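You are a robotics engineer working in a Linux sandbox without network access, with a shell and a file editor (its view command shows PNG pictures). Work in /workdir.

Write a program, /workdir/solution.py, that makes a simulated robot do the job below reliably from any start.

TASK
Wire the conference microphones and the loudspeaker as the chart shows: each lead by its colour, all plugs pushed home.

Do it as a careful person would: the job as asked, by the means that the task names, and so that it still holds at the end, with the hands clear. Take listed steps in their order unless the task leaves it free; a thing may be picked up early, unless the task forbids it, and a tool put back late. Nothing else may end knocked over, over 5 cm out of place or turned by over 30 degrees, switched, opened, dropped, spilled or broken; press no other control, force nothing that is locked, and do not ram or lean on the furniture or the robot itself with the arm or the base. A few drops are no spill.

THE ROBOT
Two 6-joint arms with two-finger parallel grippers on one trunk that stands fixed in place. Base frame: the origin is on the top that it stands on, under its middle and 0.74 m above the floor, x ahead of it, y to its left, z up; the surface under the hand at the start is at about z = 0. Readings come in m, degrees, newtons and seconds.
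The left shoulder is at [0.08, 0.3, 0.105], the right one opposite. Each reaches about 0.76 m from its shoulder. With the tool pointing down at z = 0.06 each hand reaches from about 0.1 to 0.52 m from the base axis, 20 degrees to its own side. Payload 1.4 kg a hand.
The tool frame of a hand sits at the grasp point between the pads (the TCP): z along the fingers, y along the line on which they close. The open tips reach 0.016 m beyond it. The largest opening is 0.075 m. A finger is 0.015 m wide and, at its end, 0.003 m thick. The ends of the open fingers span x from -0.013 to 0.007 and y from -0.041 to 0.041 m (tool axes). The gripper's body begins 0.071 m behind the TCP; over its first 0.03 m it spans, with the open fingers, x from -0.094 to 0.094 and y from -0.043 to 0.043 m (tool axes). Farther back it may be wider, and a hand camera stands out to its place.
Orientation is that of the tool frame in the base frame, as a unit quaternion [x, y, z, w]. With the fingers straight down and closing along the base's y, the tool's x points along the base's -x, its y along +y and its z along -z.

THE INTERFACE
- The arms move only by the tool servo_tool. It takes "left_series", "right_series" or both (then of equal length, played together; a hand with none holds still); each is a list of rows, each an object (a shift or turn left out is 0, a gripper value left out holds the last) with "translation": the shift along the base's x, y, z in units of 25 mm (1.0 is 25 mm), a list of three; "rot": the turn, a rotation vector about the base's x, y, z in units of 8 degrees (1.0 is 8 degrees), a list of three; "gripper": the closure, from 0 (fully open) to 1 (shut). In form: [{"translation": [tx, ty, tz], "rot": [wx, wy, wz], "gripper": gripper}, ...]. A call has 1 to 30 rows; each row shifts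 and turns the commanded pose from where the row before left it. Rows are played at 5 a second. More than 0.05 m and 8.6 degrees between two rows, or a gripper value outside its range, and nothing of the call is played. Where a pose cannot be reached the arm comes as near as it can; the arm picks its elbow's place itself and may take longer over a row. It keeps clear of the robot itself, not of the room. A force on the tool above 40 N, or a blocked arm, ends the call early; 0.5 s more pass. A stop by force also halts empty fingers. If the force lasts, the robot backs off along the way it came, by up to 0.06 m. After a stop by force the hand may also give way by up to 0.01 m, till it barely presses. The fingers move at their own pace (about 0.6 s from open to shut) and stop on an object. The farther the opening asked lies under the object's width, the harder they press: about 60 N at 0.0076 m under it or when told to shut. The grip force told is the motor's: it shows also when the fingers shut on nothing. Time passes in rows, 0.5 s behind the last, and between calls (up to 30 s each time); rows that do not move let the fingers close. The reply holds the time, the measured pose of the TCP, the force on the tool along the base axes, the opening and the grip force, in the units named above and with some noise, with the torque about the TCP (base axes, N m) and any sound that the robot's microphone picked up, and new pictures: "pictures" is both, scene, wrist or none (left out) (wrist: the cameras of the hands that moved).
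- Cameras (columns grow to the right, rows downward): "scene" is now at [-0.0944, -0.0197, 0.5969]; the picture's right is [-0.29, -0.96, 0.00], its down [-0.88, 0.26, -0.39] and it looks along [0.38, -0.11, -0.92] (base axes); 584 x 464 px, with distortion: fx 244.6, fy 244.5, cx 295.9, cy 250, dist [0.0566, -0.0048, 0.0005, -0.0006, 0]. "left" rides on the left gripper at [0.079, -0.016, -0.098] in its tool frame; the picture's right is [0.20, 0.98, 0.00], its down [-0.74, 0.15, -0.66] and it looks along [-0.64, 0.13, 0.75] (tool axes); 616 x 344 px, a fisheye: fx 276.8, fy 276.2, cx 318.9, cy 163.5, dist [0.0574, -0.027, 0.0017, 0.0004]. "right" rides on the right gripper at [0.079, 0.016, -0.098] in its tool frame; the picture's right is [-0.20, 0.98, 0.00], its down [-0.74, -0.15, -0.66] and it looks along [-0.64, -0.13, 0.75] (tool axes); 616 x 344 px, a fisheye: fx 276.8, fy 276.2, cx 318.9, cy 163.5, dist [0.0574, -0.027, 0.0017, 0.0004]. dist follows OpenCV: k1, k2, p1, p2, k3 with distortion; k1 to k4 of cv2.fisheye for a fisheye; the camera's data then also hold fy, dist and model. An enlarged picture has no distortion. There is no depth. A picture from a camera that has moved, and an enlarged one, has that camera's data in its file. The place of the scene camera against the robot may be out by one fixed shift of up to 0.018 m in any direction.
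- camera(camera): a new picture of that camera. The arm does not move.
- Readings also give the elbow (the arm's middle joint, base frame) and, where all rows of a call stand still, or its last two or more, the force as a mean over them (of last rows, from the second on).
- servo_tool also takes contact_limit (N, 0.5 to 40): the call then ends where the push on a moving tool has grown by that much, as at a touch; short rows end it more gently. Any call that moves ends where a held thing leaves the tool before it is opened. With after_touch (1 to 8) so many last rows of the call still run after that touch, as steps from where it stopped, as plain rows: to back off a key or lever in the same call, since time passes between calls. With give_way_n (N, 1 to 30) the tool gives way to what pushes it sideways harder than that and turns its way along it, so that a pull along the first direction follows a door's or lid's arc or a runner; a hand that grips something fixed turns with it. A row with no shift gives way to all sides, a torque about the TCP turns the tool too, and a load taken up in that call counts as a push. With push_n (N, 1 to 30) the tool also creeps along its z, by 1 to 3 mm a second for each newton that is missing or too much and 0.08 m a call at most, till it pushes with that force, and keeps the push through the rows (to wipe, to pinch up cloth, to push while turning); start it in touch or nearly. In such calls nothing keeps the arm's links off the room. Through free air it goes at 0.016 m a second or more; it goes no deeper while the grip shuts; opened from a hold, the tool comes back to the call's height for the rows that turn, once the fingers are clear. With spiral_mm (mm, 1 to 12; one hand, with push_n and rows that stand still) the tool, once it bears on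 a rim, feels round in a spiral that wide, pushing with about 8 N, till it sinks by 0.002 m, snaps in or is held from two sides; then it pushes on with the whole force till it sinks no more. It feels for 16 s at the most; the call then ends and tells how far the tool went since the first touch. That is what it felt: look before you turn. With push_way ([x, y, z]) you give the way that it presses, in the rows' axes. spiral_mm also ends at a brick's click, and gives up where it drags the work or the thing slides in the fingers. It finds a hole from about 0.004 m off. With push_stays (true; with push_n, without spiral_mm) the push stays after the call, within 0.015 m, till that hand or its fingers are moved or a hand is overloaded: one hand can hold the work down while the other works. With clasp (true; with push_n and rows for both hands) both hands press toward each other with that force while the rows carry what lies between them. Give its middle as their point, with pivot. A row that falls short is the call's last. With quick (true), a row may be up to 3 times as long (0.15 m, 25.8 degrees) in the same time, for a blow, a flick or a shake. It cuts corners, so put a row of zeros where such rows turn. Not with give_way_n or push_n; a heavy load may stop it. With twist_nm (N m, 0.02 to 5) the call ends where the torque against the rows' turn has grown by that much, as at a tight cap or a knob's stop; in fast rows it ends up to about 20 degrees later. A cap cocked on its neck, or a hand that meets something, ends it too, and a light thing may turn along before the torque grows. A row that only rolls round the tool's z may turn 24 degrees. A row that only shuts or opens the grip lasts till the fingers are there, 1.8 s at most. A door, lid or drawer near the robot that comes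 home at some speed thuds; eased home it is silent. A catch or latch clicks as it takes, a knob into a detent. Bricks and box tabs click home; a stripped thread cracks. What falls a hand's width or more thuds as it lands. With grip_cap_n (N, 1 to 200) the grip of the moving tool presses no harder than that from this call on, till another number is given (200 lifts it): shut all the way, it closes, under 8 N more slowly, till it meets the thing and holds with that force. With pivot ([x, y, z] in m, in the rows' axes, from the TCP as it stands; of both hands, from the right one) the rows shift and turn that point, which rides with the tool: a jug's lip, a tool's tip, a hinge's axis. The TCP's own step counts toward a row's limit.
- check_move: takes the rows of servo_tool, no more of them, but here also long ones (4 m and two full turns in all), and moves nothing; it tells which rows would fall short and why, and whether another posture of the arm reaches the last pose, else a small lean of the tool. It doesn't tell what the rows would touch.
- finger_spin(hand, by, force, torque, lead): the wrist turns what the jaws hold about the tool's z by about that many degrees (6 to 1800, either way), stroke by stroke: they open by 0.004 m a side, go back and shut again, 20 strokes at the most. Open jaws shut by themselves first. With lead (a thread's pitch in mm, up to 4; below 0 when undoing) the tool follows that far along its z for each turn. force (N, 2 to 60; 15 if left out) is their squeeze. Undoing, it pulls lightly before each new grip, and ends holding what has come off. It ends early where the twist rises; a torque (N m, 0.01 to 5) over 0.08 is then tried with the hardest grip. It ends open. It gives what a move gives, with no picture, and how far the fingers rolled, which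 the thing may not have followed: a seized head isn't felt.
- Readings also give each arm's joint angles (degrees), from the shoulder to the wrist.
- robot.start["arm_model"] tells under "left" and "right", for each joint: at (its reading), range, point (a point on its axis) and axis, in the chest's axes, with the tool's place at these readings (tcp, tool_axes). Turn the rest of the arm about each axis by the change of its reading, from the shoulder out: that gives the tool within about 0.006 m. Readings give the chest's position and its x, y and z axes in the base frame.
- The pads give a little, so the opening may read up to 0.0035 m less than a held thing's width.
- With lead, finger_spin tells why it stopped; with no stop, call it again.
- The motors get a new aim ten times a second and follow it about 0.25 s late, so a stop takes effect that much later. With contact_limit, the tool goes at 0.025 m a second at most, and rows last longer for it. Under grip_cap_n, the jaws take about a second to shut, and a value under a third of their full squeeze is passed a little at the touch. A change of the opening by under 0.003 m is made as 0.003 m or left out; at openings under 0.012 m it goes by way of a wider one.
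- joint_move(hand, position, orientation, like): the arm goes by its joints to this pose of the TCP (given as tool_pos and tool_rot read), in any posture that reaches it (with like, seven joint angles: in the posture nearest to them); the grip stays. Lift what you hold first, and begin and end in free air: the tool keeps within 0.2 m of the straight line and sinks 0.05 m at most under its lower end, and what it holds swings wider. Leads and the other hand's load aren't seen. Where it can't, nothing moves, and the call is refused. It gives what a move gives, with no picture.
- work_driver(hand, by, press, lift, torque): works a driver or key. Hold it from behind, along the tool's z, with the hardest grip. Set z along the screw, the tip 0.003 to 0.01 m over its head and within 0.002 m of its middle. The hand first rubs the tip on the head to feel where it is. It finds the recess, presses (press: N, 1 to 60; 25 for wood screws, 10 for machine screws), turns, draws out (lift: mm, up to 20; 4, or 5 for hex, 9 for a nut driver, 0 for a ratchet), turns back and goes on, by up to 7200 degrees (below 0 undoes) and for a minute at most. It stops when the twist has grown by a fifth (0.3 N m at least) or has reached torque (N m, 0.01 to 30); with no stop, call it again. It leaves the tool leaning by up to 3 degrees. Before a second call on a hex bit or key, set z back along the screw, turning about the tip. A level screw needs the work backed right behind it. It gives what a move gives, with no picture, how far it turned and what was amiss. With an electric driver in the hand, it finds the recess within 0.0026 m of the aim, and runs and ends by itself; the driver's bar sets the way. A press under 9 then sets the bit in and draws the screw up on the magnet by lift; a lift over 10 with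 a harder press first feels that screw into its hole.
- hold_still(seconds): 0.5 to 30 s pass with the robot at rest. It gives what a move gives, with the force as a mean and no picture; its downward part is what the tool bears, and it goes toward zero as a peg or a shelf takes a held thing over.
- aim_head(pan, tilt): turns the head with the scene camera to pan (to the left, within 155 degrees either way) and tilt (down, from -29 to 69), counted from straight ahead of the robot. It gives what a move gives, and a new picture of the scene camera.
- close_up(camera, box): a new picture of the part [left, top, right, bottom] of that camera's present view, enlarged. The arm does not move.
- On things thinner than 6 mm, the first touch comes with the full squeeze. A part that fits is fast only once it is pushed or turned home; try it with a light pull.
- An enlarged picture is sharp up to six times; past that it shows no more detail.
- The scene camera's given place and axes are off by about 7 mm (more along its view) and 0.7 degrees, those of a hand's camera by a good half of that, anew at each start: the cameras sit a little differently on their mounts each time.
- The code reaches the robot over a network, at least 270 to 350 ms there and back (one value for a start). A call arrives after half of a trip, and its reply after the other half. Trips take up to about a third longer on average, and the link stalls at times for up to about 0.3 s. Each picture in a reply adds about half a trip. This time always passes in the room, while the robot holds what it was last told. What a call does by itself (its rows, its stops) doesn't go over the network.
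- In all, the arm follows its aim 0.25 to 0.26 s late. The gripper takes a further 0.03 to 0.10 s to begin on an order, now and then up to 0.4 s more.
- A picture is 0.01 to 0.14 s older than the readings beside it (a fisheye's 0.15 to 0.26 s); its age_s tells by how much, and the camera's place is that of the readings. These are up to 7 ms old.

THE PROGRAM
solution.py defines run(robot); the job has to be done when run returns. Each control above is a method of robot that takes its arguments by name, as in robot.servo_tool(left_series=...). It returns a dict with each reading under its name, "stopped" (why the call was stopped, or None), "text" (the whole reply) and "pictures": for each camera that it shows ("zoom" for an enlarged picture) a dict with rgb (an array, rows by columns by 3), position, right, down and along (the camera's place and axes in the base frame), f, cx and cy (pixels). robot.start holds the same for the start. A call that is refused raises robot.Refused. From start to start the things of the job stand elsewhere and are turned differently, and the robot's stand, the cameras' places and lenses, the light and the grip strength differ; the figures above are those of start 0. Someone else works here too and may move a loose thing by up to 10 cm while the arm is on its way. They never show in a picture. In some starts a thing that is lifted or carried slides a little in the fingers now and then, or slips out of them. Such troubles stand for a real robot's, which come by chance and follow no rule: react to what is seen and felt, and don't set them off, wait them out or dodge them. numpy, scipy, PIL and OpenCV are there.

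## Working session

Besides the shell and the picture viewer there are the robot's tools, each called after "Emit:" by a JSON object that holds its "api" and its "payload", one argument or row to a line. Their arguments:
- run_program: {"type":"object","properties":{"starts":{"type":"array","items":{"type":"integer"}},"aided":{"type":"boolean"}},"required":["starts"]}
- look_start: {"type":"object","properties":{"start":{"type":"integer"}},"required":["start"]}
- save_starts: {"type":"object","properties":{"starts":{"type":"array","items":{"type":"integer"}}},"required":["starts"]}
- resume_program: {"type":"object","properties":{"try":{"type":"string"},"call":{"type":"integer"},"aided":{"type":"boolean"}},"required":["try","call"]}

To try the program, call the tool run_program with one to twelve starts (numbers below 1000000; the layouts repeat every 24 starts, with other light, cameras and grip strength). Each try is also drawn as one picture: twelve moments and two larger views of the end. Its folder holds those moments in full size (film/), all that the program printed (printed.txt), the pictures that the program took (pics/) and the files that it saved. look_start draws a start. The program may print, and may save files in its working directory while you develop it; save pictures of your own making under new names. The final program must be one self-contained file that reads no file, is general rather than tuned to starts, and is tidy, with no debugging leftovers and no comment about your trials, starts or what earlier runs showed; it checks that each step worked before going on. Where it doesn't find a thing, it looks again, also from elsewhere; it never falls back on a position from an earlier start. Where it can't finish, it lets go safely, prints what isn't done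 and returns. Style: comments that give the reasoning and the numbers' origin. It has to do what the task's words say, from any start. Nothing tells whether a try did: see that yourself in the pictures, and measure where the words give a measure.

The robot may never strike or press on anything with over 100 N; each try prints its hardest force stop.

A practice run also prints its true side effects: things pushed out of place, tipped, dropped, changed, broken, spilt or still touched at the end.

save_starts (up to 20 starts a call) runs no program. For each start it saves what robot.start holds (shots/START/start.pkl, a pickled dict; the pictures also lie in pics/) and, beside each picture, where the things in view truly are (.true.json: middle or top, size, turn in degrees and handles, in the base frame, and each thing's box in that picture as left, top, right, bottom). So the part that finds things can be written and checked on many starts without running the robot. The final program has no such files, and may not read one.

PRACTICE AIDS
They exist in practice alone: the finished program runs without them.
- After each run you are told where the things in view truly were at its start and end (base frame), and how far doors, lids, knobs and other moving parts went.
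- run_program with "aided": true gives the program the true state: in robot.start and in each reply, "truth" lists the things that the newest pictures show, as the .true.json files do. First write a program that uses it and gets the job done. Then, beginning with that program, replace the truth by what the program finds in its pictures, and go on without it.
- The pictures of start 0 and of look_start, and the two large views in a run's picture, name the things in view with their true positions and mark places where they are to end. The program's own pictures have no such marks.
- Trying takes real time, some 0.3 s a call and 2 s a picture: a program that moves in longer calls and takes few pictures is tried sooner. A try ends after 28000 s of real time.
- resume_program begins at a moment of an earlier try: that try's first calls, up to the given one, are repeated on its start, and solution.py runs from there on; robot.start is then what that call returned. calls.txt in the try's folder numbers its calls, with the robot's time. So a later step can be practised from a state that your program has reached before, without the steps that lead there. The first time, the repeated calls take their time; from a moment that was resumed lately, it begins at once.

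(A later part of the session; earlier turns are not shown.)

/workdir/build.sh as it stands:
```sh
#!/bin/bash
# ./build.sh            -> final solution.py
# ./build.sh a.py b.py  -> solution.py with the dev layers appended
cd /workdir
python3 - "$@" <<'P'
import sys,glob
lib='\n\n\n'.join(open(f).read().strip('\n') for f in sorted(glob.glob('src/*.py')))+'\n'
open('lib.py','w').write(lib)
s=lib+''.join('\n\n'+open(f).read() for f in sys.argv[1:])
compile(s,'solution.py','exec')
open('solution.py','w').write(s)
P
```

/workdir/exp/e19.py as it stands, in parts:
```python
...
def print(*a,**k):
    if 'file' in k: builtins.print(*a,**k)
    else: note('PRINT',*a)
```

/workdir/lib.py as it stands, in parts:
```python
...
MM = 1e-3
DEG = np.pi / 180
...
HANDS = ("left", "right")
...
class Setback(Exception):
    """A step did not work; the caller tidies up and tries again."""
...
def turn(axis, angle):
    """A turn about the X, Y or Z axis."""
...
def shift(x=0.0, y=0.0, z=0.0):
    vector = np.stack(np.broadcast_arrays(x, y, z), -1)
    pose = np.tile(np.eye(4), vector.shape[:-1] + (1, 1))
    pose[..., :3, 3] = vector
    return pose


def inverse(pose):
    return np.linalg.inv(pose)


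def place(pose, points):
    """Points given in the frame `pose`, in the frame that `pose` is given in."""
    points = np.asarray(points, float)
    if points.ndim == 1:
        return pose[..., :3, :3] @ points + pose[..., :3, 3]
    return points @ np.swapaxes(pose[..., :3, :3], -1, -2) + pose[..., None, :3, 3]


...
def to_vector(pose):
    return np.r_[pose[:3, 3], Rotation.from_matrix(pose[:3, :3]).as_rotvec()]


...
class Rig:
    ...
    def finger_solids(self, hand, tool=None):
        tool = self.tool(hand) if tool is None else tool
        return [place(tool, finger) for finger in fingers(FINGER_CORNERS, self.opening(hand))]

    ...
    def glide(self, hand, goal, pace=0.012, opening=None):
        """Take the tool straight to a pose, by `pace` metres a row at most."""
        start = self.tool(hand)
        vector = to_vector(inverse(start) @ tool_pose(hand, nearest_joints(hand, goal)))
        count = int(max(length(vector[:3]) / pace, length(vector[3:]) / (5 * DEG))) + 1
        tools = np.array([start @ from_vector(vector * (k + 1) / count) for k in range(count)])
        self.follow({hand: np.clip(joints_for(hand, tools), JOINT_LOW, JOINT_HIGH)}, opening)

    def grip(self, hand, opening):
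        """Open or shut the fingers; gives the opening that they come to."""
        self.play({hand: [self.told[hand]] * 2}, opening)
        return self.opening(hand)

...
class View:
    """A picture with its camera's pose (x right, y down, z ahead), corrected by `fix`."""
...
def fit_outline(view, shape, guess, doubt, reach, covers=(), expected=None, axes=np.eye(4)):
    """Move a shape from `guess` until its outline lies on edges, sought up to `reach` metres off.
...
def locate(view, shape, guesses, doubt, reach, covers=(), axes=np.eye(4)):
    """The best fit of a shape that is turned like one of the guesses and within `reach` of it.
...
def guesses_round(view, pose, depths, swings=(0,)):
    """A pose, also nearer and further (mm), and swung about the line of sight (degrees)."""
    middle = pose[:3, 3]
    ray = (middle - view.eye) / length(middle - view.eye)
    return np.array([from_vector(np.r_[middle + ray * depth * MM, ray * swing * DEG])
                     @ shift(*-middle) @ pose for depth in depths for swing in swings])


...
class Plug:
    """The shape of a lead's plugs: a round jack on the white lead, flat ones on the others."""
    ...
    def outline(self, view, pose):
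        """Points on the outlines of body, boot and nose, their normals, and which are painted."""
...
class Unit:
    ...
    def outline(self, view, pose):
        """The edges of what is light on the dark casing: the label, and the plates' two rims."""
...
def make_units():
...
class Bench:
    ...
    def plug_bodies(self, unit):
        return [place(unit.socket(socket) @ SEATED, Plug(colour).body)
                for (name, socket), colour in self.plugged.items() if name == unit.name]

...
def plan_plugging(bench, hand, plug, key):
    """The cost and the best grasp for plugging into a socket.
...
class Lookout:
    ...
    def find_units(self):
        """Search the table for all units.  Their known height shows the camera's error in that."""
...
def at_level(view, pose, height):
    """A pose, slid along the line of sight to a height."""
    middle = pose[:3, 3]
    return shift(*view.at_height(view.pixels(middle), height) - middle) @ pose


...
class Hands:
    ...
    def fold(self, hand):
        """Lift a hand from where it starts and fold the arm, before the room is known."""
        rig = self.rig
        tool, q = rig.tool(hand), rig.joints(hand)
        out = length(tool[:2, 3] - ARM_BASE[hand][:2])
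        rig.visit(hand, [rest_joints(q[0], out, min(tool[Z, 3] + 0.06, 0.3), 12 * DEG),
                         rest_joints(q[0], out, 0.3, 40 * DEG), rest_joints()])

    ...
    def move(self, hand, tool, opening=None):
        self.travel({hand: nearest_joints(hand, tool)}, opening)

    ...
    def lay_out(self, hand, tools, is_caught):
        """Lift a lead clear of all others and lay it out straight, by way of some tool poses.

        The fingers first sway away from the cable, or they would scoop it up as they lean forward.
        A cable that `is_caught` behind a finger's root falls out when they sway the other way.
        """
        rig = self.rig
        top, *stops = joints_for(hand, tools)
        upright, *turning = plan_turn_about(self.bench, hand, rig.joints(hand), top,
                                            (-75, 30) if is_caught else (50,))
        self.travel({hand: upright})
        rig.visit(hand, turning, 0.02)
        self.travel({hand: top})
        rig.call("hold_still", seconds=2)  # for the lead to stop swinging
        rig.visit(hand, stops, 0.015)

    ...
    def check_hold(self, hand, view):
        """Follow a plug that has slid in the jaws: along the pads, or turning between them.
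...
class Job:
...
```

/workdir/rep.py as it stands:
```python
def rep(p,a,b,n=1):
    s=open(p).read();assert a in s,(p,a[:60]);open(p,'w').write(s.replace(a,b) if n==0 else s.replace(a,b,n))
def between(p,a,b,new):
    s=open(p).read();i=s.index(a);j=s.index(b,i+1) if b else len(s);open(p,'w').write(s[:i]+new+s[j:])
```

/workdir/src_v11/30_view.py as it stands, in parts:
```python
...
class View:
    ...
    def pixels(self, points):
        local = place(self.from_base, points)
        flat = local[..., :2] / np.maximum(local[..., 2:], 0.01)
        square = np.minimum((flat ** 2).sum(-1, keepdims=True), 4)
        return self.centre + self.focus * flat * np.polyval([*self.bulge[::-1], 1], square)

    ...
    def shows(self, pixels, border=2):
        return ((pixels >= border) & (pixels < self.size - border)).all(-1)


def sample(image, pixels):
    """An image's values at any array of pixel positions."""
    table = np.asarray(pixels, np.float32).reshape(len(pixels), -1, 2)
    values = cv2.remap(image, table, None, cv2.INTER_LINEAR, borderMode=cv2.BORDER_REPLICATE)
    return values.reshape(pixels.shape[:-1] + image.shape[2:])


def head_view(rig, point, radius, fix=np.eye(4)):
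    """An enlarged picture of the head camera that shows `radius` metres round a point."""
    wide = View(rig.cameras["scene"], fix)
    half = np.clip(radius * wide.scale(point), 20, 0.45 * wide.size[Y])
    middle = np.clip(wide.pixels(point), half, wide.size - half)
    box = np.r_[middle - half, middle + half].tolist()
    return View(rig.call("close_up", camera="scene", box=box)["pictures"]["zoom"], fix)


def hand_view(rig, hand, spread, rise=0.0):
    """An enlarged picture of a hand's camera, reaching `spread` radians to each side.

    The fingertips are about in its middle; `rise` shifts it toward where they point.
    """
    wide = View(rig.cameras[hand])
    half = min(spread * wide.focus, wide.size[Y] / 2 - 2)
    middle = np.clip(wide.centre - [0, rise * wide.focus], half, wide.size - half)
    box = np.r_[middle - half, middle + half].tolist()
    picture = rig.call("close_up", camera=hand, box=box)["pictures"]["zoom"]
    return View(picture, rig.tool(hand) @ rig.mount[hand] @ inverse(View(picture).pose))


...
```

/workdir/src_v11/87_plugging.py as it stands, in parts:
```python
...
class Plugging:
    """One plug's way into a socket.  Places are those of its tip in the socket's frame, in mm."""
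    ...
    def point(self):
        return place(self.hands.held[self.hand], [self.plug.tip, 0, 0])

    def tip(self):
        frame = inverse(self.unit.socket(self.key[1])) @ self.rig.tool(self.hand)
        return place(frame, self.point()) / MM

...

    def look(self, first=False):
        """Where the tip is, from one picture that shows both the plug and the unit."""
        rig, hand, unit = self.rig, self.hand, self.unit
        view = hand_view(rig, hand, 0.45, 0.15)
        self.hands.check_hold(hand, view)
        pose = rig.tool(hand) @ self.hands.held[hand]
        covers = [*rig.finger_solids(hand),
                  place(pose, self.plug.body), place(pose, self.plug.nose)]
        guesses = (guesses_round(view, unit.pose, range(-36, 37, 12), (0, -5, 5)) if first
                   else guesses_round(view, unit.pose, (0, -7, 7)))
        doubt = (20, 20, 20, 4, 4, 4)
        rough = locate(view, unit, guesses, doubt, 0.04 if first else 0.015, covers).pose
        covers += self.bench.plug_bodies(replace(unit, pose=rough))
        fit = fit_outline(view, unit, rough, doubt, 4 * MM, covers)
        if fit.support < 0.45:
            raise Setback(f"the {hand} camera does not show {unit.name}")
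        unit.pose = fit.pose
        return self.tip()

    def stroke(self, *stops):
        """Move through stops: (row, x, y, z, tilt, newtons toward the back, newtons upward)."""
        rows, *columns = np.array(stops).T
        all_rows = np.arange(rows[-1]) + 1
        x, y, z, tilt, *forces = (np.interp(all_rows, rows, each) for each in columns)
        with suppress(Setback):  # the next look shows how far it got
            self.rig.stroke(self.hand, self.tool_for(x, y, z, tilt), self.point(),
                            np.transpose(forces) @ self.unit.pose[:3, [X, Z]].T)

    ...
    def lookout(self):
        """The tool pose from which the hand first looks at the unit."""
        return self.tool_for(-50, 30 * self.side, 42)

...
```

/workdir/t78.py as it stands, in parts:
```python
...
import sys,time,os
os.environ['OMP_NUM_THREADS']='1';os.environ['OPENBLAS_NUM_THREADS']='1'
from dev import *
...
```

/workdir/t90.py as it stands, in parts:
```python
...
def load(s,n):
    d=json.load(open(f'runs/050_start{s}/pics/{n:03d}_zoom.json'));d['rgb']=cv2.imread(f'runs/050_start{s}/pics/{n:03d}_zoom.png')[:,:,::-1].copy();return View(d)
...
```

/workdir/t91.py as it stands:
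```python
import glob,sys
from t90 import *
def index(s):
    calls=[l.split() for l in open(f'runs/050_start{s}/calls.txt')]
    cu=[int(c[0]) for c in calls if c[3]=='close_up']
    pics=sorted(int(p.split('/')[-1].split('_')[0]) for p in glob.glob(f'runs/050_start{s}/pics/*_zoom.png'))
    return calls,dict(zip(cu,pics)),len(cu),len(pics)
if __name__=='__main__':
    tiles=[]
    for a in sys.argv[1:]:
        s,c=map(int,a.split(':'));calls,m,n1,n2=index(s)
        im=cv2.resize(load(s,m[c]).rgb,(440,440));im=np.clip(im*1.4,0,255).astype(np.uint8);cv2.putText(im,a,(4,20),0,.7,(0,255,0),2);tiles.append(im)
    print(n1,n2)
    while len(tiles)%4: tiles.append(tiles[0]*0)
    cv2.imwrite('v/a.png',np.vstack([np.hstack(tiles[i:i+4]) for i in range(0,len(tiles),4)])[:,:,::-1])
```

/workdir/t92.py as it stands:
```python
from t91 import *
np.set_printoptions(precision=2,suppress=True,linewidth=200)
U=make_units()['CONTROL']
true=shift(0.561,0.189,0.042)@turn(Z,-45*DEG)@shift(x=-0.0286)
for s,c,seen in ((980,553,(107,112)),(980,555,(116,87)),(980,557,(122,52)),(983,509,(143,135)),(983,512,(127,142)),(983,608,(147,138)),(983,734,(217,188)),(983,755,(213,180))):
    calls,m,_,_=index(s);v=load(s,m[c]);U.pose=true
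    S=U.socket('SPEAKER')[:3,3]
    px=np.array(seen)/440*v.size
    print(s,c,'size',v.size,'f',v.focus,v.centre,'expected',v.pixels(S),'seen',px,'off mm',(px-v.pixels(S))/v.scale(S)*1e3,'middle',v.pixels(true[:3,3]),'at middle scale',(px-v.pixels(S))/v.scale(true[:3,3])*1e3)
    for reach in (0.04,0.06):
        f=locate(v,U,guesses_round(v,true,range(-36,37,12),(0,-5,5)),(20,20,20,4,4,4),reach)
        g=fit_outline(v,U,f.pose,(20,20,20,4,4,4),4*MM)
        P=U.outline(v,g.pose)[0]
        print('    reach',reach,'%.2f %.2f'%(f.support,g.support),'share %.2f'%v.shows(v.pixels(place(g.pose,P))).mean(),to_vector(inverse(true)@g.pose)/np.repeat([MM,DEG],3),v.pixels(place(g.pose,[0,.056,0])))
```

```bash
cd /workdir && sed -i 's/for reach in (0.04,0.06)/for reach in (0.04,)/; s/P=U.outline(v,g.pose)\[0\]/P=U.outline(v,g.pose)[0];print("    n",len(P))/' t92.py && time python t92.py; sed -n 14,58p src/40_fit.py; grep -n "locate(" src/*.py; grep -n "sample(" src/*.py
```

```text
980 553 size [616 616] f 572.1 [307.8 413.3] expected [147.58 143.93] seen [149.8 156.8] off mm [0.71 4.11] middle [-46.62  17.42] at middle scale [0.58 3.39]
    n 751
    reach 0.04 0.43 0.43 share 0.23 [ 2.48  3.29 -2.56  2.32 -0.57 -1.85] [150.77 156.9 ]
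980 555 size [616 616] f 572.1 [307.8 413.3] expected [157.61 103.98] seen [162.4 121.8] off mm [1.58 5.89] middle [-26.58 -25.23] at middle scale [1.31 4.89]
    n 758
    reach 0.04 0.37 0.37 share 0.21 [ 3.06  4.17 -1.9   2.46 -1.03 -1.73] [161.71 121.61]
980 557 size [616 616] f 572.1 [307.8 413.3] expected [165.67  47.62] seen [170.8  72.8] off mm [1.73 8.51] middle [-13.67 -86.48] at middle scale [1.44 7.07]
    n 781
    reach 0.04 0.33 0.33 share 0.17 [ 1.73  5.11  2.23  1.67  0.08 -1.94] [171.97  72.45]
983 509 size [616 616] f 572.1 [307.8 413.3] expected [209.83 202.35] seen [200.2 189. ] off mm [-3.61 -5.  ] middle [ 53.9  170.75] at middle scale [-3.47 -4.81]
    n 609
    reach 0.04 0.83 0.83 share 0.49 [-7.68 -4.82 -1.81  0.99  0.32 -1.3 ] [197.24 186.38]
983 512 size [616 616] f 572.1 [307.8 413.3] expected [209.27 206.49] seen [177.8 198.8] off mm [-7.94 -1.94] middle [-31.13 173.62] at middle scale [-7.42 -1.81]
    n 626
    reach 0.04 0.14 0.15 share 0.27 [-17.67  10.31  11.69   7.77   7.32   7.28] [251.76 211.24]
983 608 size [616 616] f 572.1 [307.8 413.3] expected [218.6  207.63] seen [205.8 193.2] off mm [-4.82 -5.43] middle [ 64.21 175.18] at middle scale [-4.64 -5.23]
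    n 599
    reach 0.04 0.93 0.93 share 0.53 [-7.42 -4.73 -2.03  1.01  0.32 -1.32] [206.64 192.38]
983 734 size [616 616] f 572.1 [307.8 413.3] expected [321.26 272.63] seen [303.8 263.2] off mm [-4.25 -2.3 ] middle [ 87.47 234.42] at middle scale [-4.12 -2.23]
    n 606
    reach 0.04 0.73 0.73 share 0.47 [-5.67 -4.84  0.73  0.78 -0.15 -1.53] [302.82 264.21]
983 755 size [616 616] f 572.1 [307.8 413.3] expected [323.18 261.59] seen [298.2 252. ] off mm [-5.98 -2.3 ] middle [ 94.6  242.44] at middle scale [-6.09 -2.34]
    n 581
    reach 0.04 0.78 0.78 share 0.50 [-5.86 -4.33 -0.29  0.78 -0.21 -1.6 ] [304.56 251.29]


def hidden(view, points, solids):
    """Which points lie behind one of some convex solids, each given by its corners."""
    result = np.zeros(len(points), bool)
    for corners in solids:
        faces = ConvexHull(corners).equations
        at_eye = faces[:, :3] @ view.eye + faces[:, 3]
        change = (points - view.eye) @ faces[:, :3].T
        crossing = -at_eye / np.where(change == 0, 1e-12, change)
        enters = np.where(change < 0, crossing, 0).max(1)
        leaves = np.where(change >= 0, crossing, 1).min(1)
        result |= enters < leaves
    return result


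def within(pixels, corners):
    """Which pixels lie inside a convex polygon."""
    across = (np.roll(corners, -1, axis=0) - corners)[:, ::-1] * [1, -1]
    sides = pixels @ across.T - (corners * across).sum(1)
    return (sides >= 0).all(1) | (sides <= 0).all(1)


def along_loop(view, pose, loop, spacing=0.8 * MM):
    """Evenly spaced points round a convex loop, and their outward directions in the picture."""
    loop = np.vstack([loop, loop[:1]])
    pixels = view.pixels(place(pose, loop))
    sides = np.diff(pixels, axis=0)
    ends = np.r_[0, np.cumsum(length(sides))]
    marks = np.arange(0.1, ends[-1], max(spacing * view.scale(pose[:3, 3]), 1.5))
    side = np.searchsorted(ends, marks) - 1
    normals = sides[side, ::-1] * [1, -1] / length(sides[side])[:, None]
    normals *= np.sign(((pixels[side] - pixels.mean(0)) * normals).sum())
    return np.column_stack([np.interp(marks, ends, column) for column in loop.T]), normals


def find_edges(view, shape, pixels, normals, painted, reach, side):
    """The best edge across each outline point, up to `reach` pixels off, and its worth (0 to 1).

    Where a shape is `painted`, its `contrast` rates whether the colours `side` pixels to each side
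    suit it.  Bare metal mirrors the room, so there any edge will do.  So does paint that is seen at
    a glancing angle, which is why an edge of the wrong colours still counts for something.
    """
    steps = np.arange(-reach - side - 1, reach + side + 2)
    across = pixels[:, None] + steps[:, None] * normals[:, None]
src/40_fit.py:122:def locate(view, shape, guesses, doubt, reach, covers=(), axes=np.eye(4)):
src/40_fit.py:307:        return locate(view, plug, poses, doubt, 4.5 * MM)
src/40_fit.py:326:    fit = locate(view, plug, guesses if reach > 0.02 else guesses[:1], doubt, reach, covers)
src/40_fit.py:329:        fit = clearly_better(fit, locate(view, plug, guesses, doubt, 1.7 * reach, covers))
src/40_fit.py:335:        turned = locate(view, plug, guesses, (20, 20, 20, 15, 15, 15), 0.009, covers)
src/55_chart.py:36:        fit = locate(view, self, guesses, (40, 40, 40, 6, 6, 6), 0.06)
src/80_sight.py:58:        fit = locate(view, unit, unit.pose @ turn(Z, np.array([0, -6, 6]) * DEG),
src/85_hands.py:234:            slid = locate(view, self.plug, turned, (2, 0.1, 2, 0.01, 2, 0.01), 0.009, covers, tool)
src/87_plugging.py:58:        rough = locate(view, unit, guesses, doubt, 0.04 if first else 0.015, covers).pose
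src/30_view.py:43:def sample(image, pixels):
src/40_fit.py:60:    colours = np.mean([sample(view.rgb, across + k * along) for k in (-1.5, 0, 1.5)], 0)
src/40_fit.py:140:        inside, outside = (sample(soft, pixels + way * step * scale * normals) for way in (-1, 1))
src/50_units.py:76:    light = np.log(cv2.GaussianBlur(sample(view.rgb, pixels).sum(-1), (0, 0), 0.8) + 9)
src/50_units.py:98:        lit = sample(light, (corners[..., :2] + spot)[..., ::-1]).mean(1)
src/50_units.py:105:    return np.median(sample(view.rgb, view.pixels(place(pose, points.reshape(-1, 3)))), 0)
src/55_chart.py:46:            return sample(view.rgb, view.pixels(points))
real	0m33.607s
user	0m35.794s
sys	0m0.701s
```

```bash
cd /workdir; awk '$2>1790 && $2<3200' runs/050_start980/calls.txt | awk '{printf "%s:%d%s ", $1,$2,substr($4,1,1)} END{print ""}'; cat > t93.py <<'E'
from t91 import *
s=int(sys.argv[1]);lo,hi=int(sys.argv[2]),int(sys.argv[3])
calls,m,_,_=index(s)
tiles=[]
for c in calls:
    n=int(c[0])
    if c[3]=='hold_still' and lo<n<hi:
        k=min(x for x in m if x>n)
        im=cv2.resize(load(s,m[k]).rgb,(360,300),interpolation=cv2.INTER_AREA);im=np.clip(im*1.4,0,255).astype(np.uint8);cv2.putText(im,str(k),(4,20),0,.7,(0,255,0),2);tiles.append(im)
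while len(tiles)%5: tiles.append(tiles[0]*0)
cv2.imwrite('v/a.png',np.vstack([np.hstack(tiles[i:i+5]) for i in range(0,len(tiles),5)])[:,:,::-1])
E
python t93.py 980 500 1200; grep -n -A62 "^def plan_lay_out" src/70_plan.py
```

```text
655:1794s 656:1800s 657:1800c 658:1807s 659:1807c 660:1812s 661:1812c 662:1818s 663:1818c 664:1821s 665:1821c 666:1825s 667:1825c 668:1828s 669:1828c 670:1832s 671:1833s 672:1834c 673:1836s 674:1837s 675:1840s 676:1844s 677:1852s 678:1854s 679:1855c 680:1858s 681:1858c 682:1861s 683:1861c 684:1865s 685:1866s 686:1867c 687:1870s 688:1870c 689:1874s 690:1874c 691:1877s 692:1879s 693:1879c 694:1882s 695:1883s 696:1886s 697:1891s 698:1892c 699:1899s 700:1906s 701:1908s 702:1912s 703:1915h 704:1922s 705:1925s 706:1925c 707:1934c 708:1940s 709:1947s 710:1949s 711:1956s 712:1959s 713:1962h 714:1969s 715:1972s 716:1972c 717:1988s 718:1991s 719:1993s 720:1995s 721:1999s 722:1999c 723:2000c 724:2001c 725:2002c 726:2003c 727:2004c 728:2026s 729:2026c 730:2032s 731:2032c 732:2034s 733:2035c 734:2037s 735:2038c 736:2040s 737:2040c 738:2042s 739:2045s 740:2051s 741:2058s 742:2058c 743:2061s 744:2061c 745:2063s 746:2064c 747:2066s 748:2066c 749:2069s 750:2071s 751:2073s 752:2082s 753:2084s 754:2086s 755:2087c 756:2090s 757:2090c 758:2093s 759:2093c 760:2097s 761:2098s 762:2099c 763:2101s 764:2101c 765:2104s 766:2105c 767:2107s 768:2109s 769:2112s 770:2117s 771:2117c 772:2124s 773:2131s 774:2133s 775:2138s 776:2141h 777:2148s 778:2151s 779:2151c 780:2163c 781:2170s 782:2177s 783:2179s 784:2186s 785:2189s 786:2191h 787:2198s 788:2201s 789:2202c 790:2220s 791:2220c 792:2240s 793:2241s 794:2242c 795:2247s 796:2248c 797:2250s 798:2250c 799:2253s 800:2253c 801:2256s 802:2256c 803:2259s 804:2261s 805:2261c 806:2263s 807:2266s 808:2270s 809:2272s 810:2274s 811:2282s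 812:2283s 813:2283c 814:2291s 815:2297s 816:2299s 817:2306s 818:2309s 819:2312h 820:2319s 821:2322s 822:2322c 823:2339s 824:2339c 825:2350c 826:2357s 827:2364s 828:2366s 829:2373s 830:2375s 831:2378h 832:2385s 833:2388s 834:2388c 835:2401s 836:2401c 837:2413c 838:2419s 839:2426s 840:2428s 841:2435s 842:2437s 843:2440h 844:2447s 845:2450s 846:2450c 847:2460s 848:2460c 849:2478s 850:2480s 851:2480c 852:2485s 853:2486c 854:2492s 855:2492c 856:2495s 857:2495c 858:2498s 859:2499s 860:2500c 861:2503s 862:2504s 863:2505c 864:2507s 865:2507c 866:2510s 867:2512s 868:2517s 869:2518s 870:2521s 871:2528s 872:2529c 873:2536s 874:2543s 875:2545s 876:2552s 877:2554s 878:2557h 879:2564s 880:2567s 881:2567c 882:2587s 883:2589s 884:2592s 885:2593s 886:2596s 887:2602s 888:2604s 889:2604c 890:2605c 891:2606c 892:2607c 893:2608c 894:2609c 895:2629c 896:2655s 897:2655c 898:2661s 899:2662c 900:2664s 901:2664c 902:2667s 903:2667c 904:2669s 905:2670c 906:2672s 907:2674s 908:2674c 909:2676s 910:2678s 911:2678c 912:2680s 913:2683s 914:2692s 915:2698s 916:2698c 917:2704s 918:2704c 919:2709s 920:2710c 921:2713s 922:2713c 923:2717s 924:2719s 925:2719c 926:2722s 927:2723c 928:2726s 929:2726c 930:2730s 931:2731s 932:2732c 933:2734s 934:2736s 935:2736c 936:2741s 937:2748s 938:2748c 939:2753s 940:2759s 941:2759c 942:2764s 943:2764c 944:2767s 945:2767c 946:2769s 947:2770c 948:2772s 949:2773s 950:2776s 951:2781s 952:2788s 953:2788c 954:2791s 955:2791c 956:2794s 957:2794c 958:2796s 959:2797c 960:2799s 961:2800c 962:2802s 963:2804s 964:2806s 965:2812s 966:2812c 967:2820s 968:2827s 969:2828s 970:2833s 971:2836h 972:2843s 973:2846s 974:2846c 975:2860s 976:2860c 977:2868c 978:2874s 979:2878s 980:2885s 981:2887s 982:2890h 983:2897s 984:2900s 985:2900c 986:2910s 987:2911c 988:2918c 989:2924s 990:2928s 991:2935s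 992:2939s 993:2942h 994:2949s 995:2952s 996:2953c 997:2962s 998:2962c 999:2972c 1000:2979s 1001:2983s 1002:2989s 1003:2991s 1004:2994h 1005:3001s 1006:3004s 1007:3004c 1008:3015s 1009:3015c 1010:3020c 1011:3026s 1012:3030s 1013:3037s 1014:3039h 1015:3046s 1016:3049s 1017:3049c 1018:3058s 1019:3058c 1020:3061c 1021:3070s 1022:3073s 1023:3077s 1024:3082s 1025:3085h 1026:3092s 1027:3095s 1028:3095c 1029:3110s 1030:3110c 1031:3125s 1032:3127s 1033:3130s 1034:3132s 1035:3135s 1036:3141s 1037:3142s 1038:3143c 1039:3143c 1040:3144c 1041:3145c 1042:3146c 1043:3147c 1044:3161s 1045:3161c 1046:3167s 1047:3168c 1048:3174s 1049:3175c 1050:3177s 1051:3178c 1052:3180s 1053:3180c 1054:3182s 1055:3184s 1056:3184c 1057:3188s 1058:3189s 1059:3190c 1060:3193s 1061:3195s 
386:def plan_lay_out(bench, worker, plug, seen):
387-    """The tool poses by which the worker lays a lead out, and the pose that its far plug is meant
388-    to land in: on a clear spot, with the nose toward the helper.
389-
390-    The hand goes across with its camera leading.  It leans well forward, so that the cable's curl
391-    lies down flat instead of arching up and rolling the far plug over.  While the grip stays the
392-    same, that plug will miss its landing pose much as it has been `seen` to do.
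393-    """
394-    helper, others = OTHER[worker], bench.clutter(but=plug.colour)
395-    crowded = bench.beside(arm_balls(worker, rest_joints(), 0))
396-    grasps = [turn(X, np.pi) @ nose_grasp(plug, 210 * DEG)]
397-    behind, heights = LAY_OUT.T[..., None]
398-    side = np.sign(ARM_BASE[helper][Y])
399-
400-    def curled(rows):
401-        x, y, yaw = np.transpose(rows)
402-        return shift(x * MM, side * y * MM) @ turn(Z, side * yaw * DEG)
403-
404-    curls = curled(CURLS)
405-    if seen:
406-        scatter = curled(0.4 * (CURLS[:4] - CURLS.mean(0)))
407-        curls = np.vstack([shift(*each[:2, 3]) @ scatter @ turn(Z, heading(each))
408-                           for each in seen[-2:]] + [curled([CURLS.mean(0)])])
409-        grasps += [nose_grasp(plug, -25 * DEG), *turn(X, np.array([-18, 18]) * DEG) @ grasps[0]]
410-
411-    def landings(samples):
412-        x, y, yaw = np.transpose(samples)
413-        return shift(x, y, PLUG_RADIUS) @ turn(Z, side * 90 * DEG + heading(bench.row) / 2 + yaw)
414-
415-    def ways(samples):
416-        poses = landings(samples)
417-        x, y, _ = np.moveaxis((poses @ shift(x=-behind))[..., :3, 3], -1, 0)
418-        yaw = np.arctan2(y - ARM_BASE[worker][Y], x - ARM_BASE[worker][X])
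419-        pitch = np.interp(heights, (0.06, 0.34), (38, 60)) * DEG
420-        roll = np.clip(wrap(yaw[-1] - heading(poses)), -98 * DEG, 98 * DEG)
421-        return shift(x, y, heights) @ turn(Z, yaw) @ turn(Y, np.pi - pitch) @ turn(Z, roll)
422-
423-    def room(samples):  # between the cable and the units
424-        cable = place(inverse(bench.row) @ landings(samples), grid([0.04, -0.24], 0, 0))
425-        return UNIT_FRONT - cable[..., X].max(1)
426-
427-    def rough_costs(samples):
428-        lying = landings(samples) @ curls[:, None]
429-        free = clutter_distance(place(lying, [TAIL / 2, (plug.tip, 0, 0)]), others).min(2)
430-        reach = np.min([posture_cost(helper, lying @ each) for each in grasps], 0)
431-        return (posture_cost(worker, ways(samples)).mean(0) + 8 * ramp(room(samples), 0.08, 0.02)
432-                + np.mean(6 * ramp(free, 0.04, 0.01) + np.isinf(reach), 0))
433-
434-    def fine_costs(samples):
435-        daring = np.abs(samples[:, 2]) / (20 * DEG) + 4 * ramp(room(samples), 0.14, 0.08)
436-        return (sum(stand_cost(bench, worker, tools, 2 * PLUG_RADIUS) for tools in ways(samples))
437-                + np.mean([lying_cost(crowded, helper, landings(samples) @ each, grasps)
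438-                           for each in curls], 0) + (0.4 if seen else 1) * daring)
439-
440-    cost, best = improve(rough_costs, fine_costs, bench.whim, np.r_[BETWEEN_ARMS, 0],
441-                         np.r_[0.05, 0.11, 18 * DEG])
442-    if cost == np.inf or len(seen) > 1 and cost > 0.85 * DETOUR:
443-        raise Setback("there is no place to lay the lead out with this grip")
444-    return ways([best])[:, 0], landings(best)
445-
446-
447-def plan_turn_about(bench, hand, start, goal, sways):
448-    """The postures by which a hand with a plug gets from one posture's roll to another's.
```

View /workdir/v/a.png

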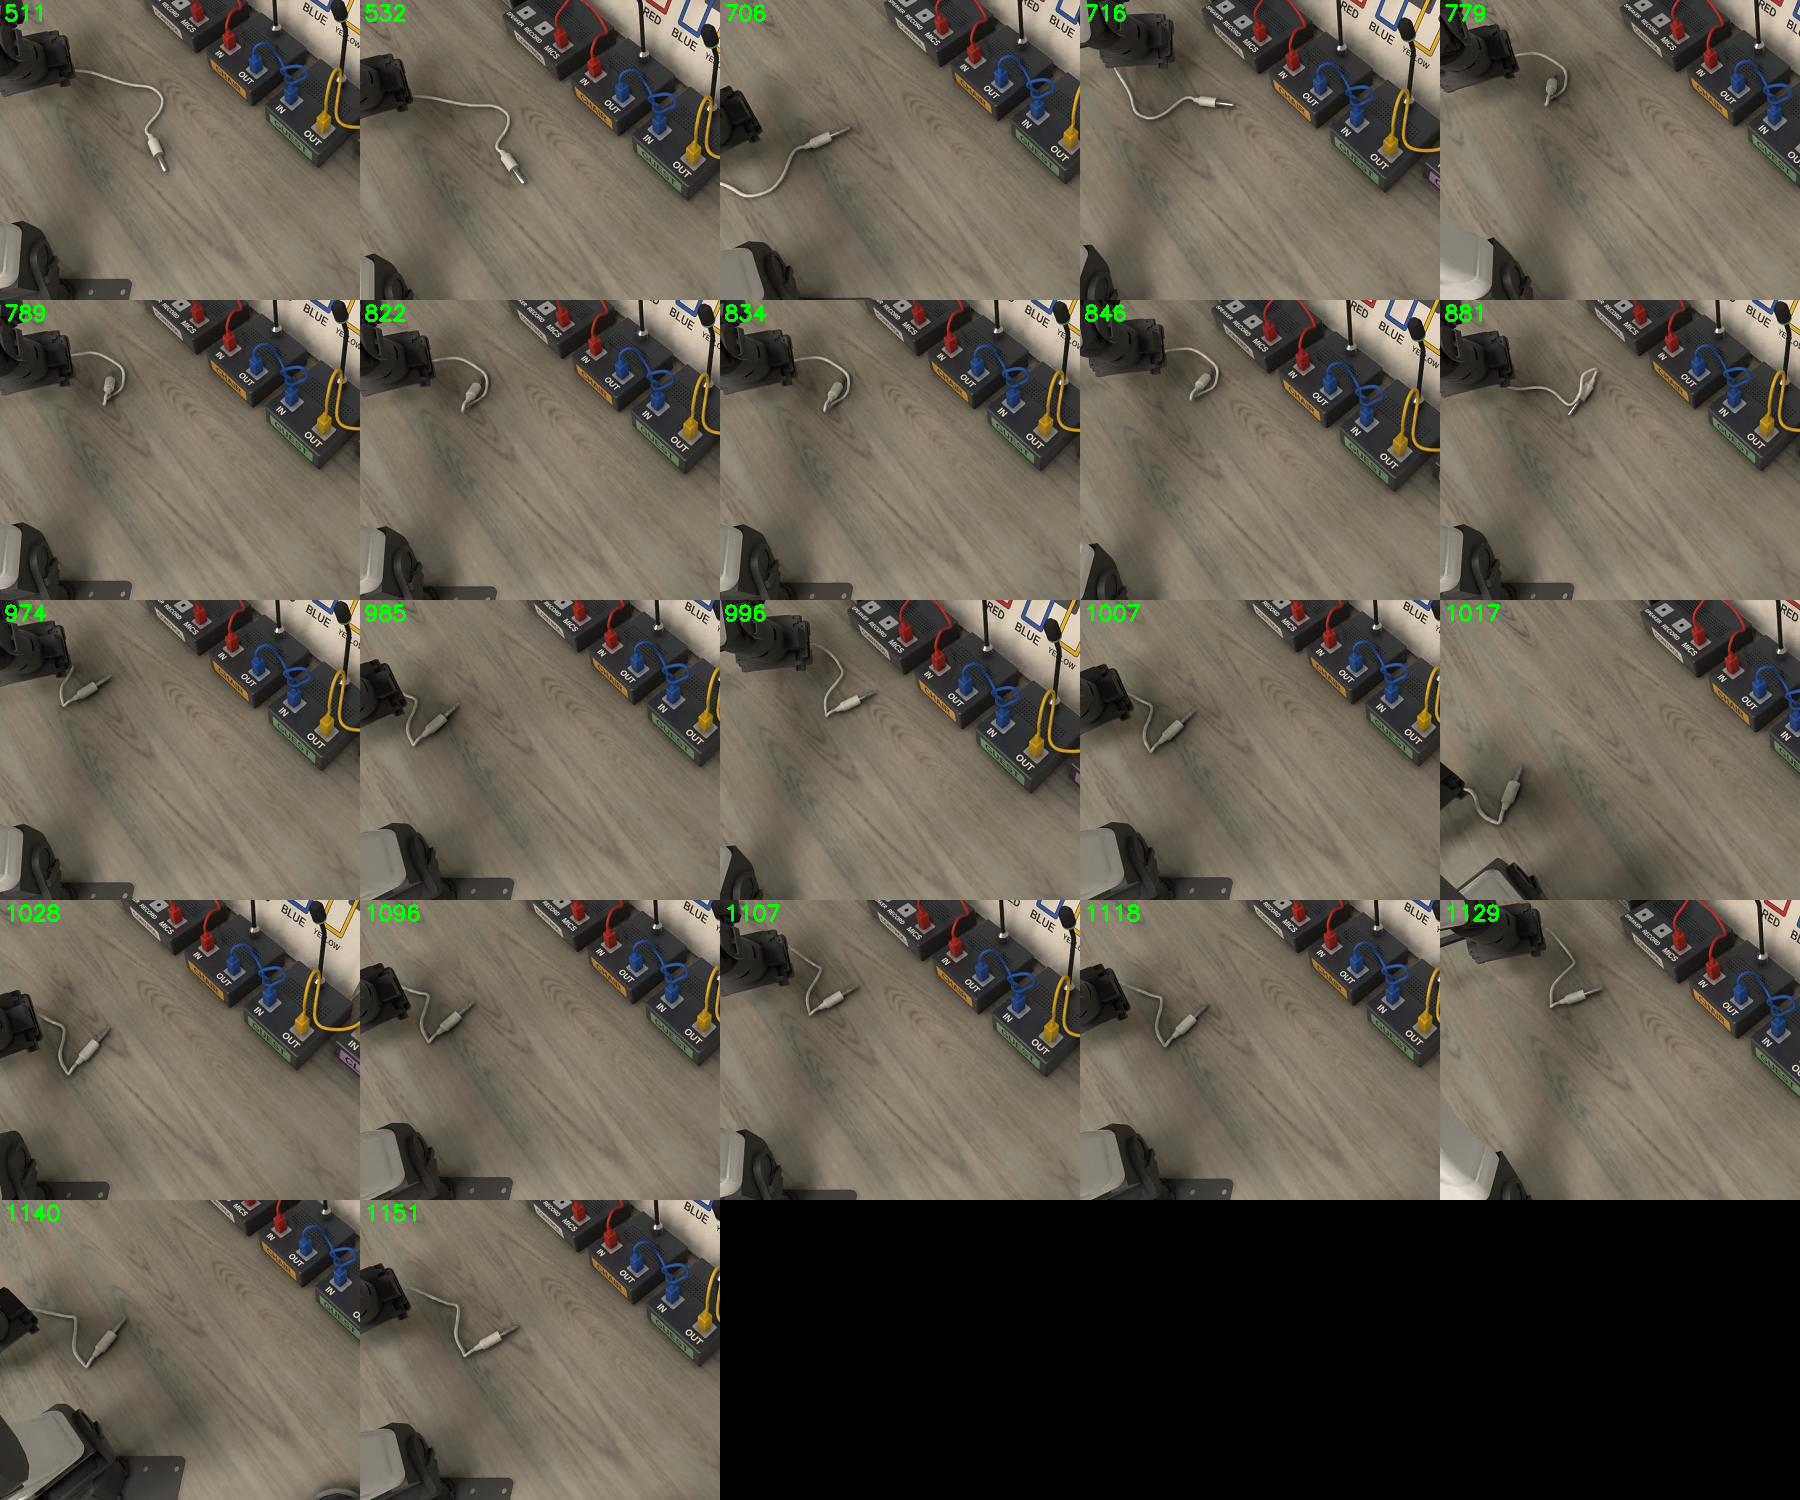

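```bash
cd /workdir && python - <<'E'
from rep import *
between('src/30_view.py','def sample(','def head_view','''def sample(image, pixels):
    """An image's values at any array of pixel positions."""
    count = pixels.size // 2
    table = np.zeros((count // 1024 + 1, 1024, 2), np.float32)  # OpenCV limits each side's length
    table.reshape(-1, 2)[:count] = pixels.reshape(-1, 2)
    values = cv2.remap(image, table, None, cv2.INTER_LINEAR, borderMode=cv2.BORDER_REPLICATE)
    return values.reshape(-1, *image.shape[2:])[:count].reshape(pixels.shape[:-1] + image.shape[2:])


''')
rep('src/30_view.py','def hand_view(rig, hand, spread, rise=0.0):','def hand_view(rig, hand, spread, rise=0.0, aside=0.0):')
rep('src/30_view.py','''    The fingertips are about in its middle; `rise` shifts it toward where they point.
''','''    The fingertips are about in its middle; `rise` shifts it toward where they point, and `aside`
    to the right.
''')
rep('src/30_view.py','''    middle = np.clip(wide.centre - [0, rise * wide.focus], half, wide.size - half)
''','''    middle = np.clip(wide.centre + wide.focus * np.array([aside, -rise]), half, wide.size - half)
''')
between('src/87_plugging.py','    def look(self','    def stroke(','''    def fit_unit(self, view, first):
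        """Only at the `first` look is the unit as far from its expected place as the arm is off."""
        unit, pose = self.unit, self.rig.tool(self.hand) @ self.hands.held[self.hand]
        covers = [*self.rig.finger_solids(self.hand),
                  place(pose, self.plug.body), place(pose, self.plug.nose)]
        guesses = (guesses_round(view, unit.pose, range(-36, 37, 12), (0, -5, 5)) if first
                   else guesses_round(view, unit.pose, (0, -7, 7)))
        doubt = (20, 20, 20, 4, 4, 4)
        rough = locate(view, unit, guesses, doubt, 0.04 if first else 0.015, covers).pose
        covers += self.bench.plug_bodies(replace(unit, pose=rough))
        return fit_outline(view, unit, rough, doubt, 4 * MM, covers)

    def look(self, first=False):
        """Where the tip is, from a picture that shows both the plug and the unit."""
        rig, hand, unit = self.rig, self.hand, self.unit
        view = hand_view(rig, hand, 0.45, 0.15)
        self.hands.check_hold(hand, view)
        fit = self.fit_unit(view, first)
        if fit.support < 0.45:  # most of a wide unit may lie outside the picture
            x, _, z = place(view.from_base, unit.pose[:3, 3])
            aside = np.clip(np.arctan2(x, z), -0.25, 0.25)
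            fit = self.fit_unit(hand_view(rig, hand, 0.6, 0.15, aside), first)
        if fit.support < 0.45:
            raise Setback(f"the {hand} camera does not show {unit.name}")
        unit.pose = fit.pose
        return self.tip()

''')
E
./build.sh && python chk.py && python - <<'E'
from t91 import *
poses=[]
for s,c in ((980,553),(980,557),(983,509),(983,512),(983,734)):
    calls,m,_,_=index(s);poses.append(load(s,m[c]).pose.round(5).tolist())
open('exp/e60.py','w').write('CAMS=%r\n'%poses+'''
import time
def run(robot):
    np.set_printoptions(precision=1,suppress=True,linewidth=200)
    job=Job(robot);rig=job.rig;raw=rig.mount['left'].copy()
    for hand in HANDS: job.hands.fold(hand)
    job.lookout.find_units()
    hands=job.hands;hands.plug=Plug('white');key=('CONTROL','SPEAKER')
    rig.grip('left',0.013)
    hands.check_hold=lambda *a:None
    hands.held['left']=inverse(plan_plugging(job.bench,'left',hands.plug,key)[1])
    for i,cam in enumerate(CAMS):
        cam=np.array(cam);cam[:3,:3]=Rotation.from_matrix(cam[:3,:3]).as_matrix()
        tool=cam@inverse(raw)
        if i==0: hands.move('left',tool)
        else: rig.glide('left',tool)
        p=Plugging(hands,'left',key)
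        if i==3: p.unit.pose=last
        view=hand_view(rig,'left',.45,.15)
        x,_,z=place(view.from_base,p.unit.pose[:3,3]);aside=np.clip(np.arctan2(x,z),-.25,.25)
        for v in (view,hand_view(rig,'left',.6,.15,aside)):
            t=time.process_time();f=p.fit_unit(v,i!=3)
            P=p.unit.outline(v,f.pose)[0]
            print(i,v.size,v.focus,'n',len(P),'share %.2f support %.2f'%(v.shows(v.pixels(place(f.pose,P))).mean(),f.support),place(f.pose,[0,.056,0])*1e3,to_vector(inverse(p.unit.pose)@f.pose)[3:]/DEG,'%.1f s'%(time.process_time()-t))
        last=f.pose
    print(p.look(True))
''')
E
./build.sh exp/e60.py
```

```text
undefined set()
unused {'_', '__init__'} set()
attrs {'fun', 'query', 'equations', 'default_rng', 'Refused', 'product'}
long []
```

Emit:
{"api": "resume_program", "payload": {
  "try": "050_start980",
  "call": 0
}}

```text
refused: call: 1 to 1402 in that try
```

```bash
cd /workdir && python - <<'E'
from rep import *
rep('exp/e60.py',"    job=Job(robot);","""    pics={}
    for c in ('scene','left','right'): pics.update(robot.camera(camera=c)['pictures'])
    robot.start['pictures']=pics
    job=Job(robot);""")
E
./build.sh exp/e60.py
```

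```text
(no output)
```

Emit:
{"api": "resume_program", "payload": {
  "try": "050_start980",
  "call": 2
}}

```text
start 980: the program crashed; ended at 97 s after 30 calls; force stops 0; side effects: none; picture: runs/051_start980/film.png
truly, at the start (base frame, m): white lead middle [0.465, 0.451, 0.003]; white plug middle [0.546, 0.396, 0.008], turned -145.0 degrees; white plug middle [0.487, 0.356, 0.008], turned -145.0 degrees; red lead middle [0.387, 0.332, 0.003]; red plug middle [0.477, 0.298, 0.008], turned -132.0 degrees; red plug middle [0.429, 0.245, 0.008], turned -132.0 degrees; blue lead middle [0.243, 0.266, 0.003]; blue plug middle [0.31, 0.196, 0.008], turned -158.0 degrees; blue plug middle [0.243, 0.169, 0.008], turned -158.0 degrees; yellow lead middle [0.192, 0.103, 0.003]; yellow plug middle [0.281, 0.06, 0.008], turned -139.0 degrees; yellow plug middle [0.227, 0.013, 0.008], turned -139.0 degrees; clerk microphone middle [0.272, -0.184, 0.115], turned -134.0 degrees; control unit middle [0.561, 0.189, 0.021], turned -135.0 degrees; chair microphone middle [0.433, 0.062, 0.115], turned -135.0 degrees; guest microphone middle [0.327, -0.045, 0.115], turned -135.0 degrees
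truly, at the end (base frame, m): white lead middle [0.465, 0.451, 0.003]; white plug middle [0.546, 0.396, 0.008], turned -145.0 degrees; white plug middle [0.487, 0.356, 0.008], turned -145.0 degrees; red lead middle [0.387, 0.332, 0.003]; red plug middle [0.477, 0.298, 0.008], turned -132.0 degrees; red plug middle [0.429, 0.245, 0.008], turned -132.0 degrees; blue lead middle [0.243, 0.266, 0.003]; blue plug middle [0.31, 0.196, 0.008], turned -158.0 degrees; blue plug middle [0.243, 0.169, 0.008], turned -158.0 degrees; yellow lead middle [0.192, 0.103, 0.003]; yellow plug middle [0.281, 0.06, 0.008], turned -139.0 degrees; yellow plug middle [0.227, 0.013, 0.008], turned -139.0 degrees; control unit middle [0.561, 0.189, 0.021], turned -135.0 degrees; loudspeaker middle [0.702, 0.276, 0.076], turned -137.0 degrees; chair microphone middle [0.433, 0.062, 0.115], turned -135.0 degrees; wiring chart middle [0.574, -0.051, 0.133], turned -135.0 degrees
0 [616 616] 572.1 n 687 share 0.44 support 0.22 [594.4 289.   56.6] [ 1.5  3.5 -4.3] 5.8 s
0 [616 616] 336.1 n 748 share 0.50 support 0.47 [571.5 261.2  55.8] [ 11.  -22.4   3.9] 5.9 s
1 [616 616] 572.1 n 842 share 0.14 support 0.10 [567.7 284.9  61.5] [-4.5 -3.1 -6.2] 5.7 s
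1 [616 616] 336.1 n 778 share 0.43 support 0.37 [584.2 256.8  45.9] [ -1.8 -21.5   1.2] 5.9 s
2 [616 616] 572.1 n 584 share 0.61 support 0.94 [583.8 246.1  42.1] [ 2.2 -0.  -2.8] 4.7 s
2 [616 616] 336.1 n 519 share 1.00 support 0.94 [583.6 246.2  42.1] [ 2.4  0.1 -2.6] 4.1 s
3 [616 616] 572.1 n 646 share 0.34 support 0.60 [585.6 244.   42.9] [-0.2 -0.5  0.4] 0.5 s
3 [616 616] 336.1 n 646 share 0.94 support 0.93 [585.4 244.2  43. ] [-0.3 -0.2  0.2] 0.6 s
4 [616 616] 572.1 n 579 share 0.72 support 0.31 [609.3 279.6  24.8] [ 0.8  8.4 -3.3] 4.7 s
4 [616 616] 336.1 n 656 share 0.75 support 0.33 [567.2 296.6  69.9] [ 2.6 -1.8 -1.5] 4.6 s
Traceback (most recent call last):
  File "solution.py", line 2734, in run
    print(p.look(True))
          ~~~~~~^^^^^^
  File "solution.py", line 2282, in look
    raise Setback(f"the {hand} camera does not show {unit.name}")
<run_path>.Setback: the left camera does not show CONTROL
```

```bash
cd /workdir && cp final_050.py solution.py; ls runs/051_start980/pics/*.png | sed 's/.*\///' | tr '\n' ' '; cat > t94.py <<'E'
import os;os.environ['OMP_NUM_THREADS']='1';os.environ['OPENBLAS_NUM_THREADS']='1'
import json,glob,time
from lib import *
np.set_printoptions(precision=1,suppress=True,linewidth=200)
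def ld(p):
    d=json.load(open(p[:-3]+'json'));d['rgb']=cv2.imread(p)[:,:,::-1].copy();return View(d)
V=[ld(p) for p in sorted(glob.glob('runs/051_start980/pics/*_zoom.png'))]
U=make_units()['CONTROL'];U6=np.repeat([MM,DEG],3)
true=shift(0.561,0.189,0.042)@turn(Z,-45*DEG)@shift(x=-0.0286)
if __name__=='__main__':
    for v in V[:-12]:
        if v.shows(v.pixels(true[:3,3]),60):
            f=locate(v,U,true@turn(Z,np.array([0,-6,6])*DEG),(30,30,5,.01,.01,8),0.04)
            print('head %.2f'%f.support,place(at_level(v,f.pose,.042),[0,.056,0])*1e3,place(true,[0,.056,0])*1e3)
    tiles=[cv2.resize(v.rgb,(360,360)) for v in V[-12:-2]]
    cv2.imwrite('v/a.png',np.clip(np.vstack([np.hstack(tiles[::2]),np.hstack(tiles[1::2])])*1.4,0,255)[:,:,::-1].astype(np.uint8))
E
python t94.py
```

```text
004_scene.png 005_left.png 006_right.png 010_scene.png 011_zoom.png 012_zoom.png 013_zoom.png 014_zoom.png 016_zoom.png 017_zoom.png 022_zoom.png 023_zoom.png 026_zoom.png 027_zoom.png 030_zoom.png 031_zoom.png 034_zoom.png 035_zoom.png 037_zoom.png 038_zoom.png 040_zoom.png 042_zoom.png head 0.97 [594.6 279.3  42. ] [580.4 248.8  42. ]
head 0.97 [594.6 279.3  42. ] [580.4 248.8  42. ]
```

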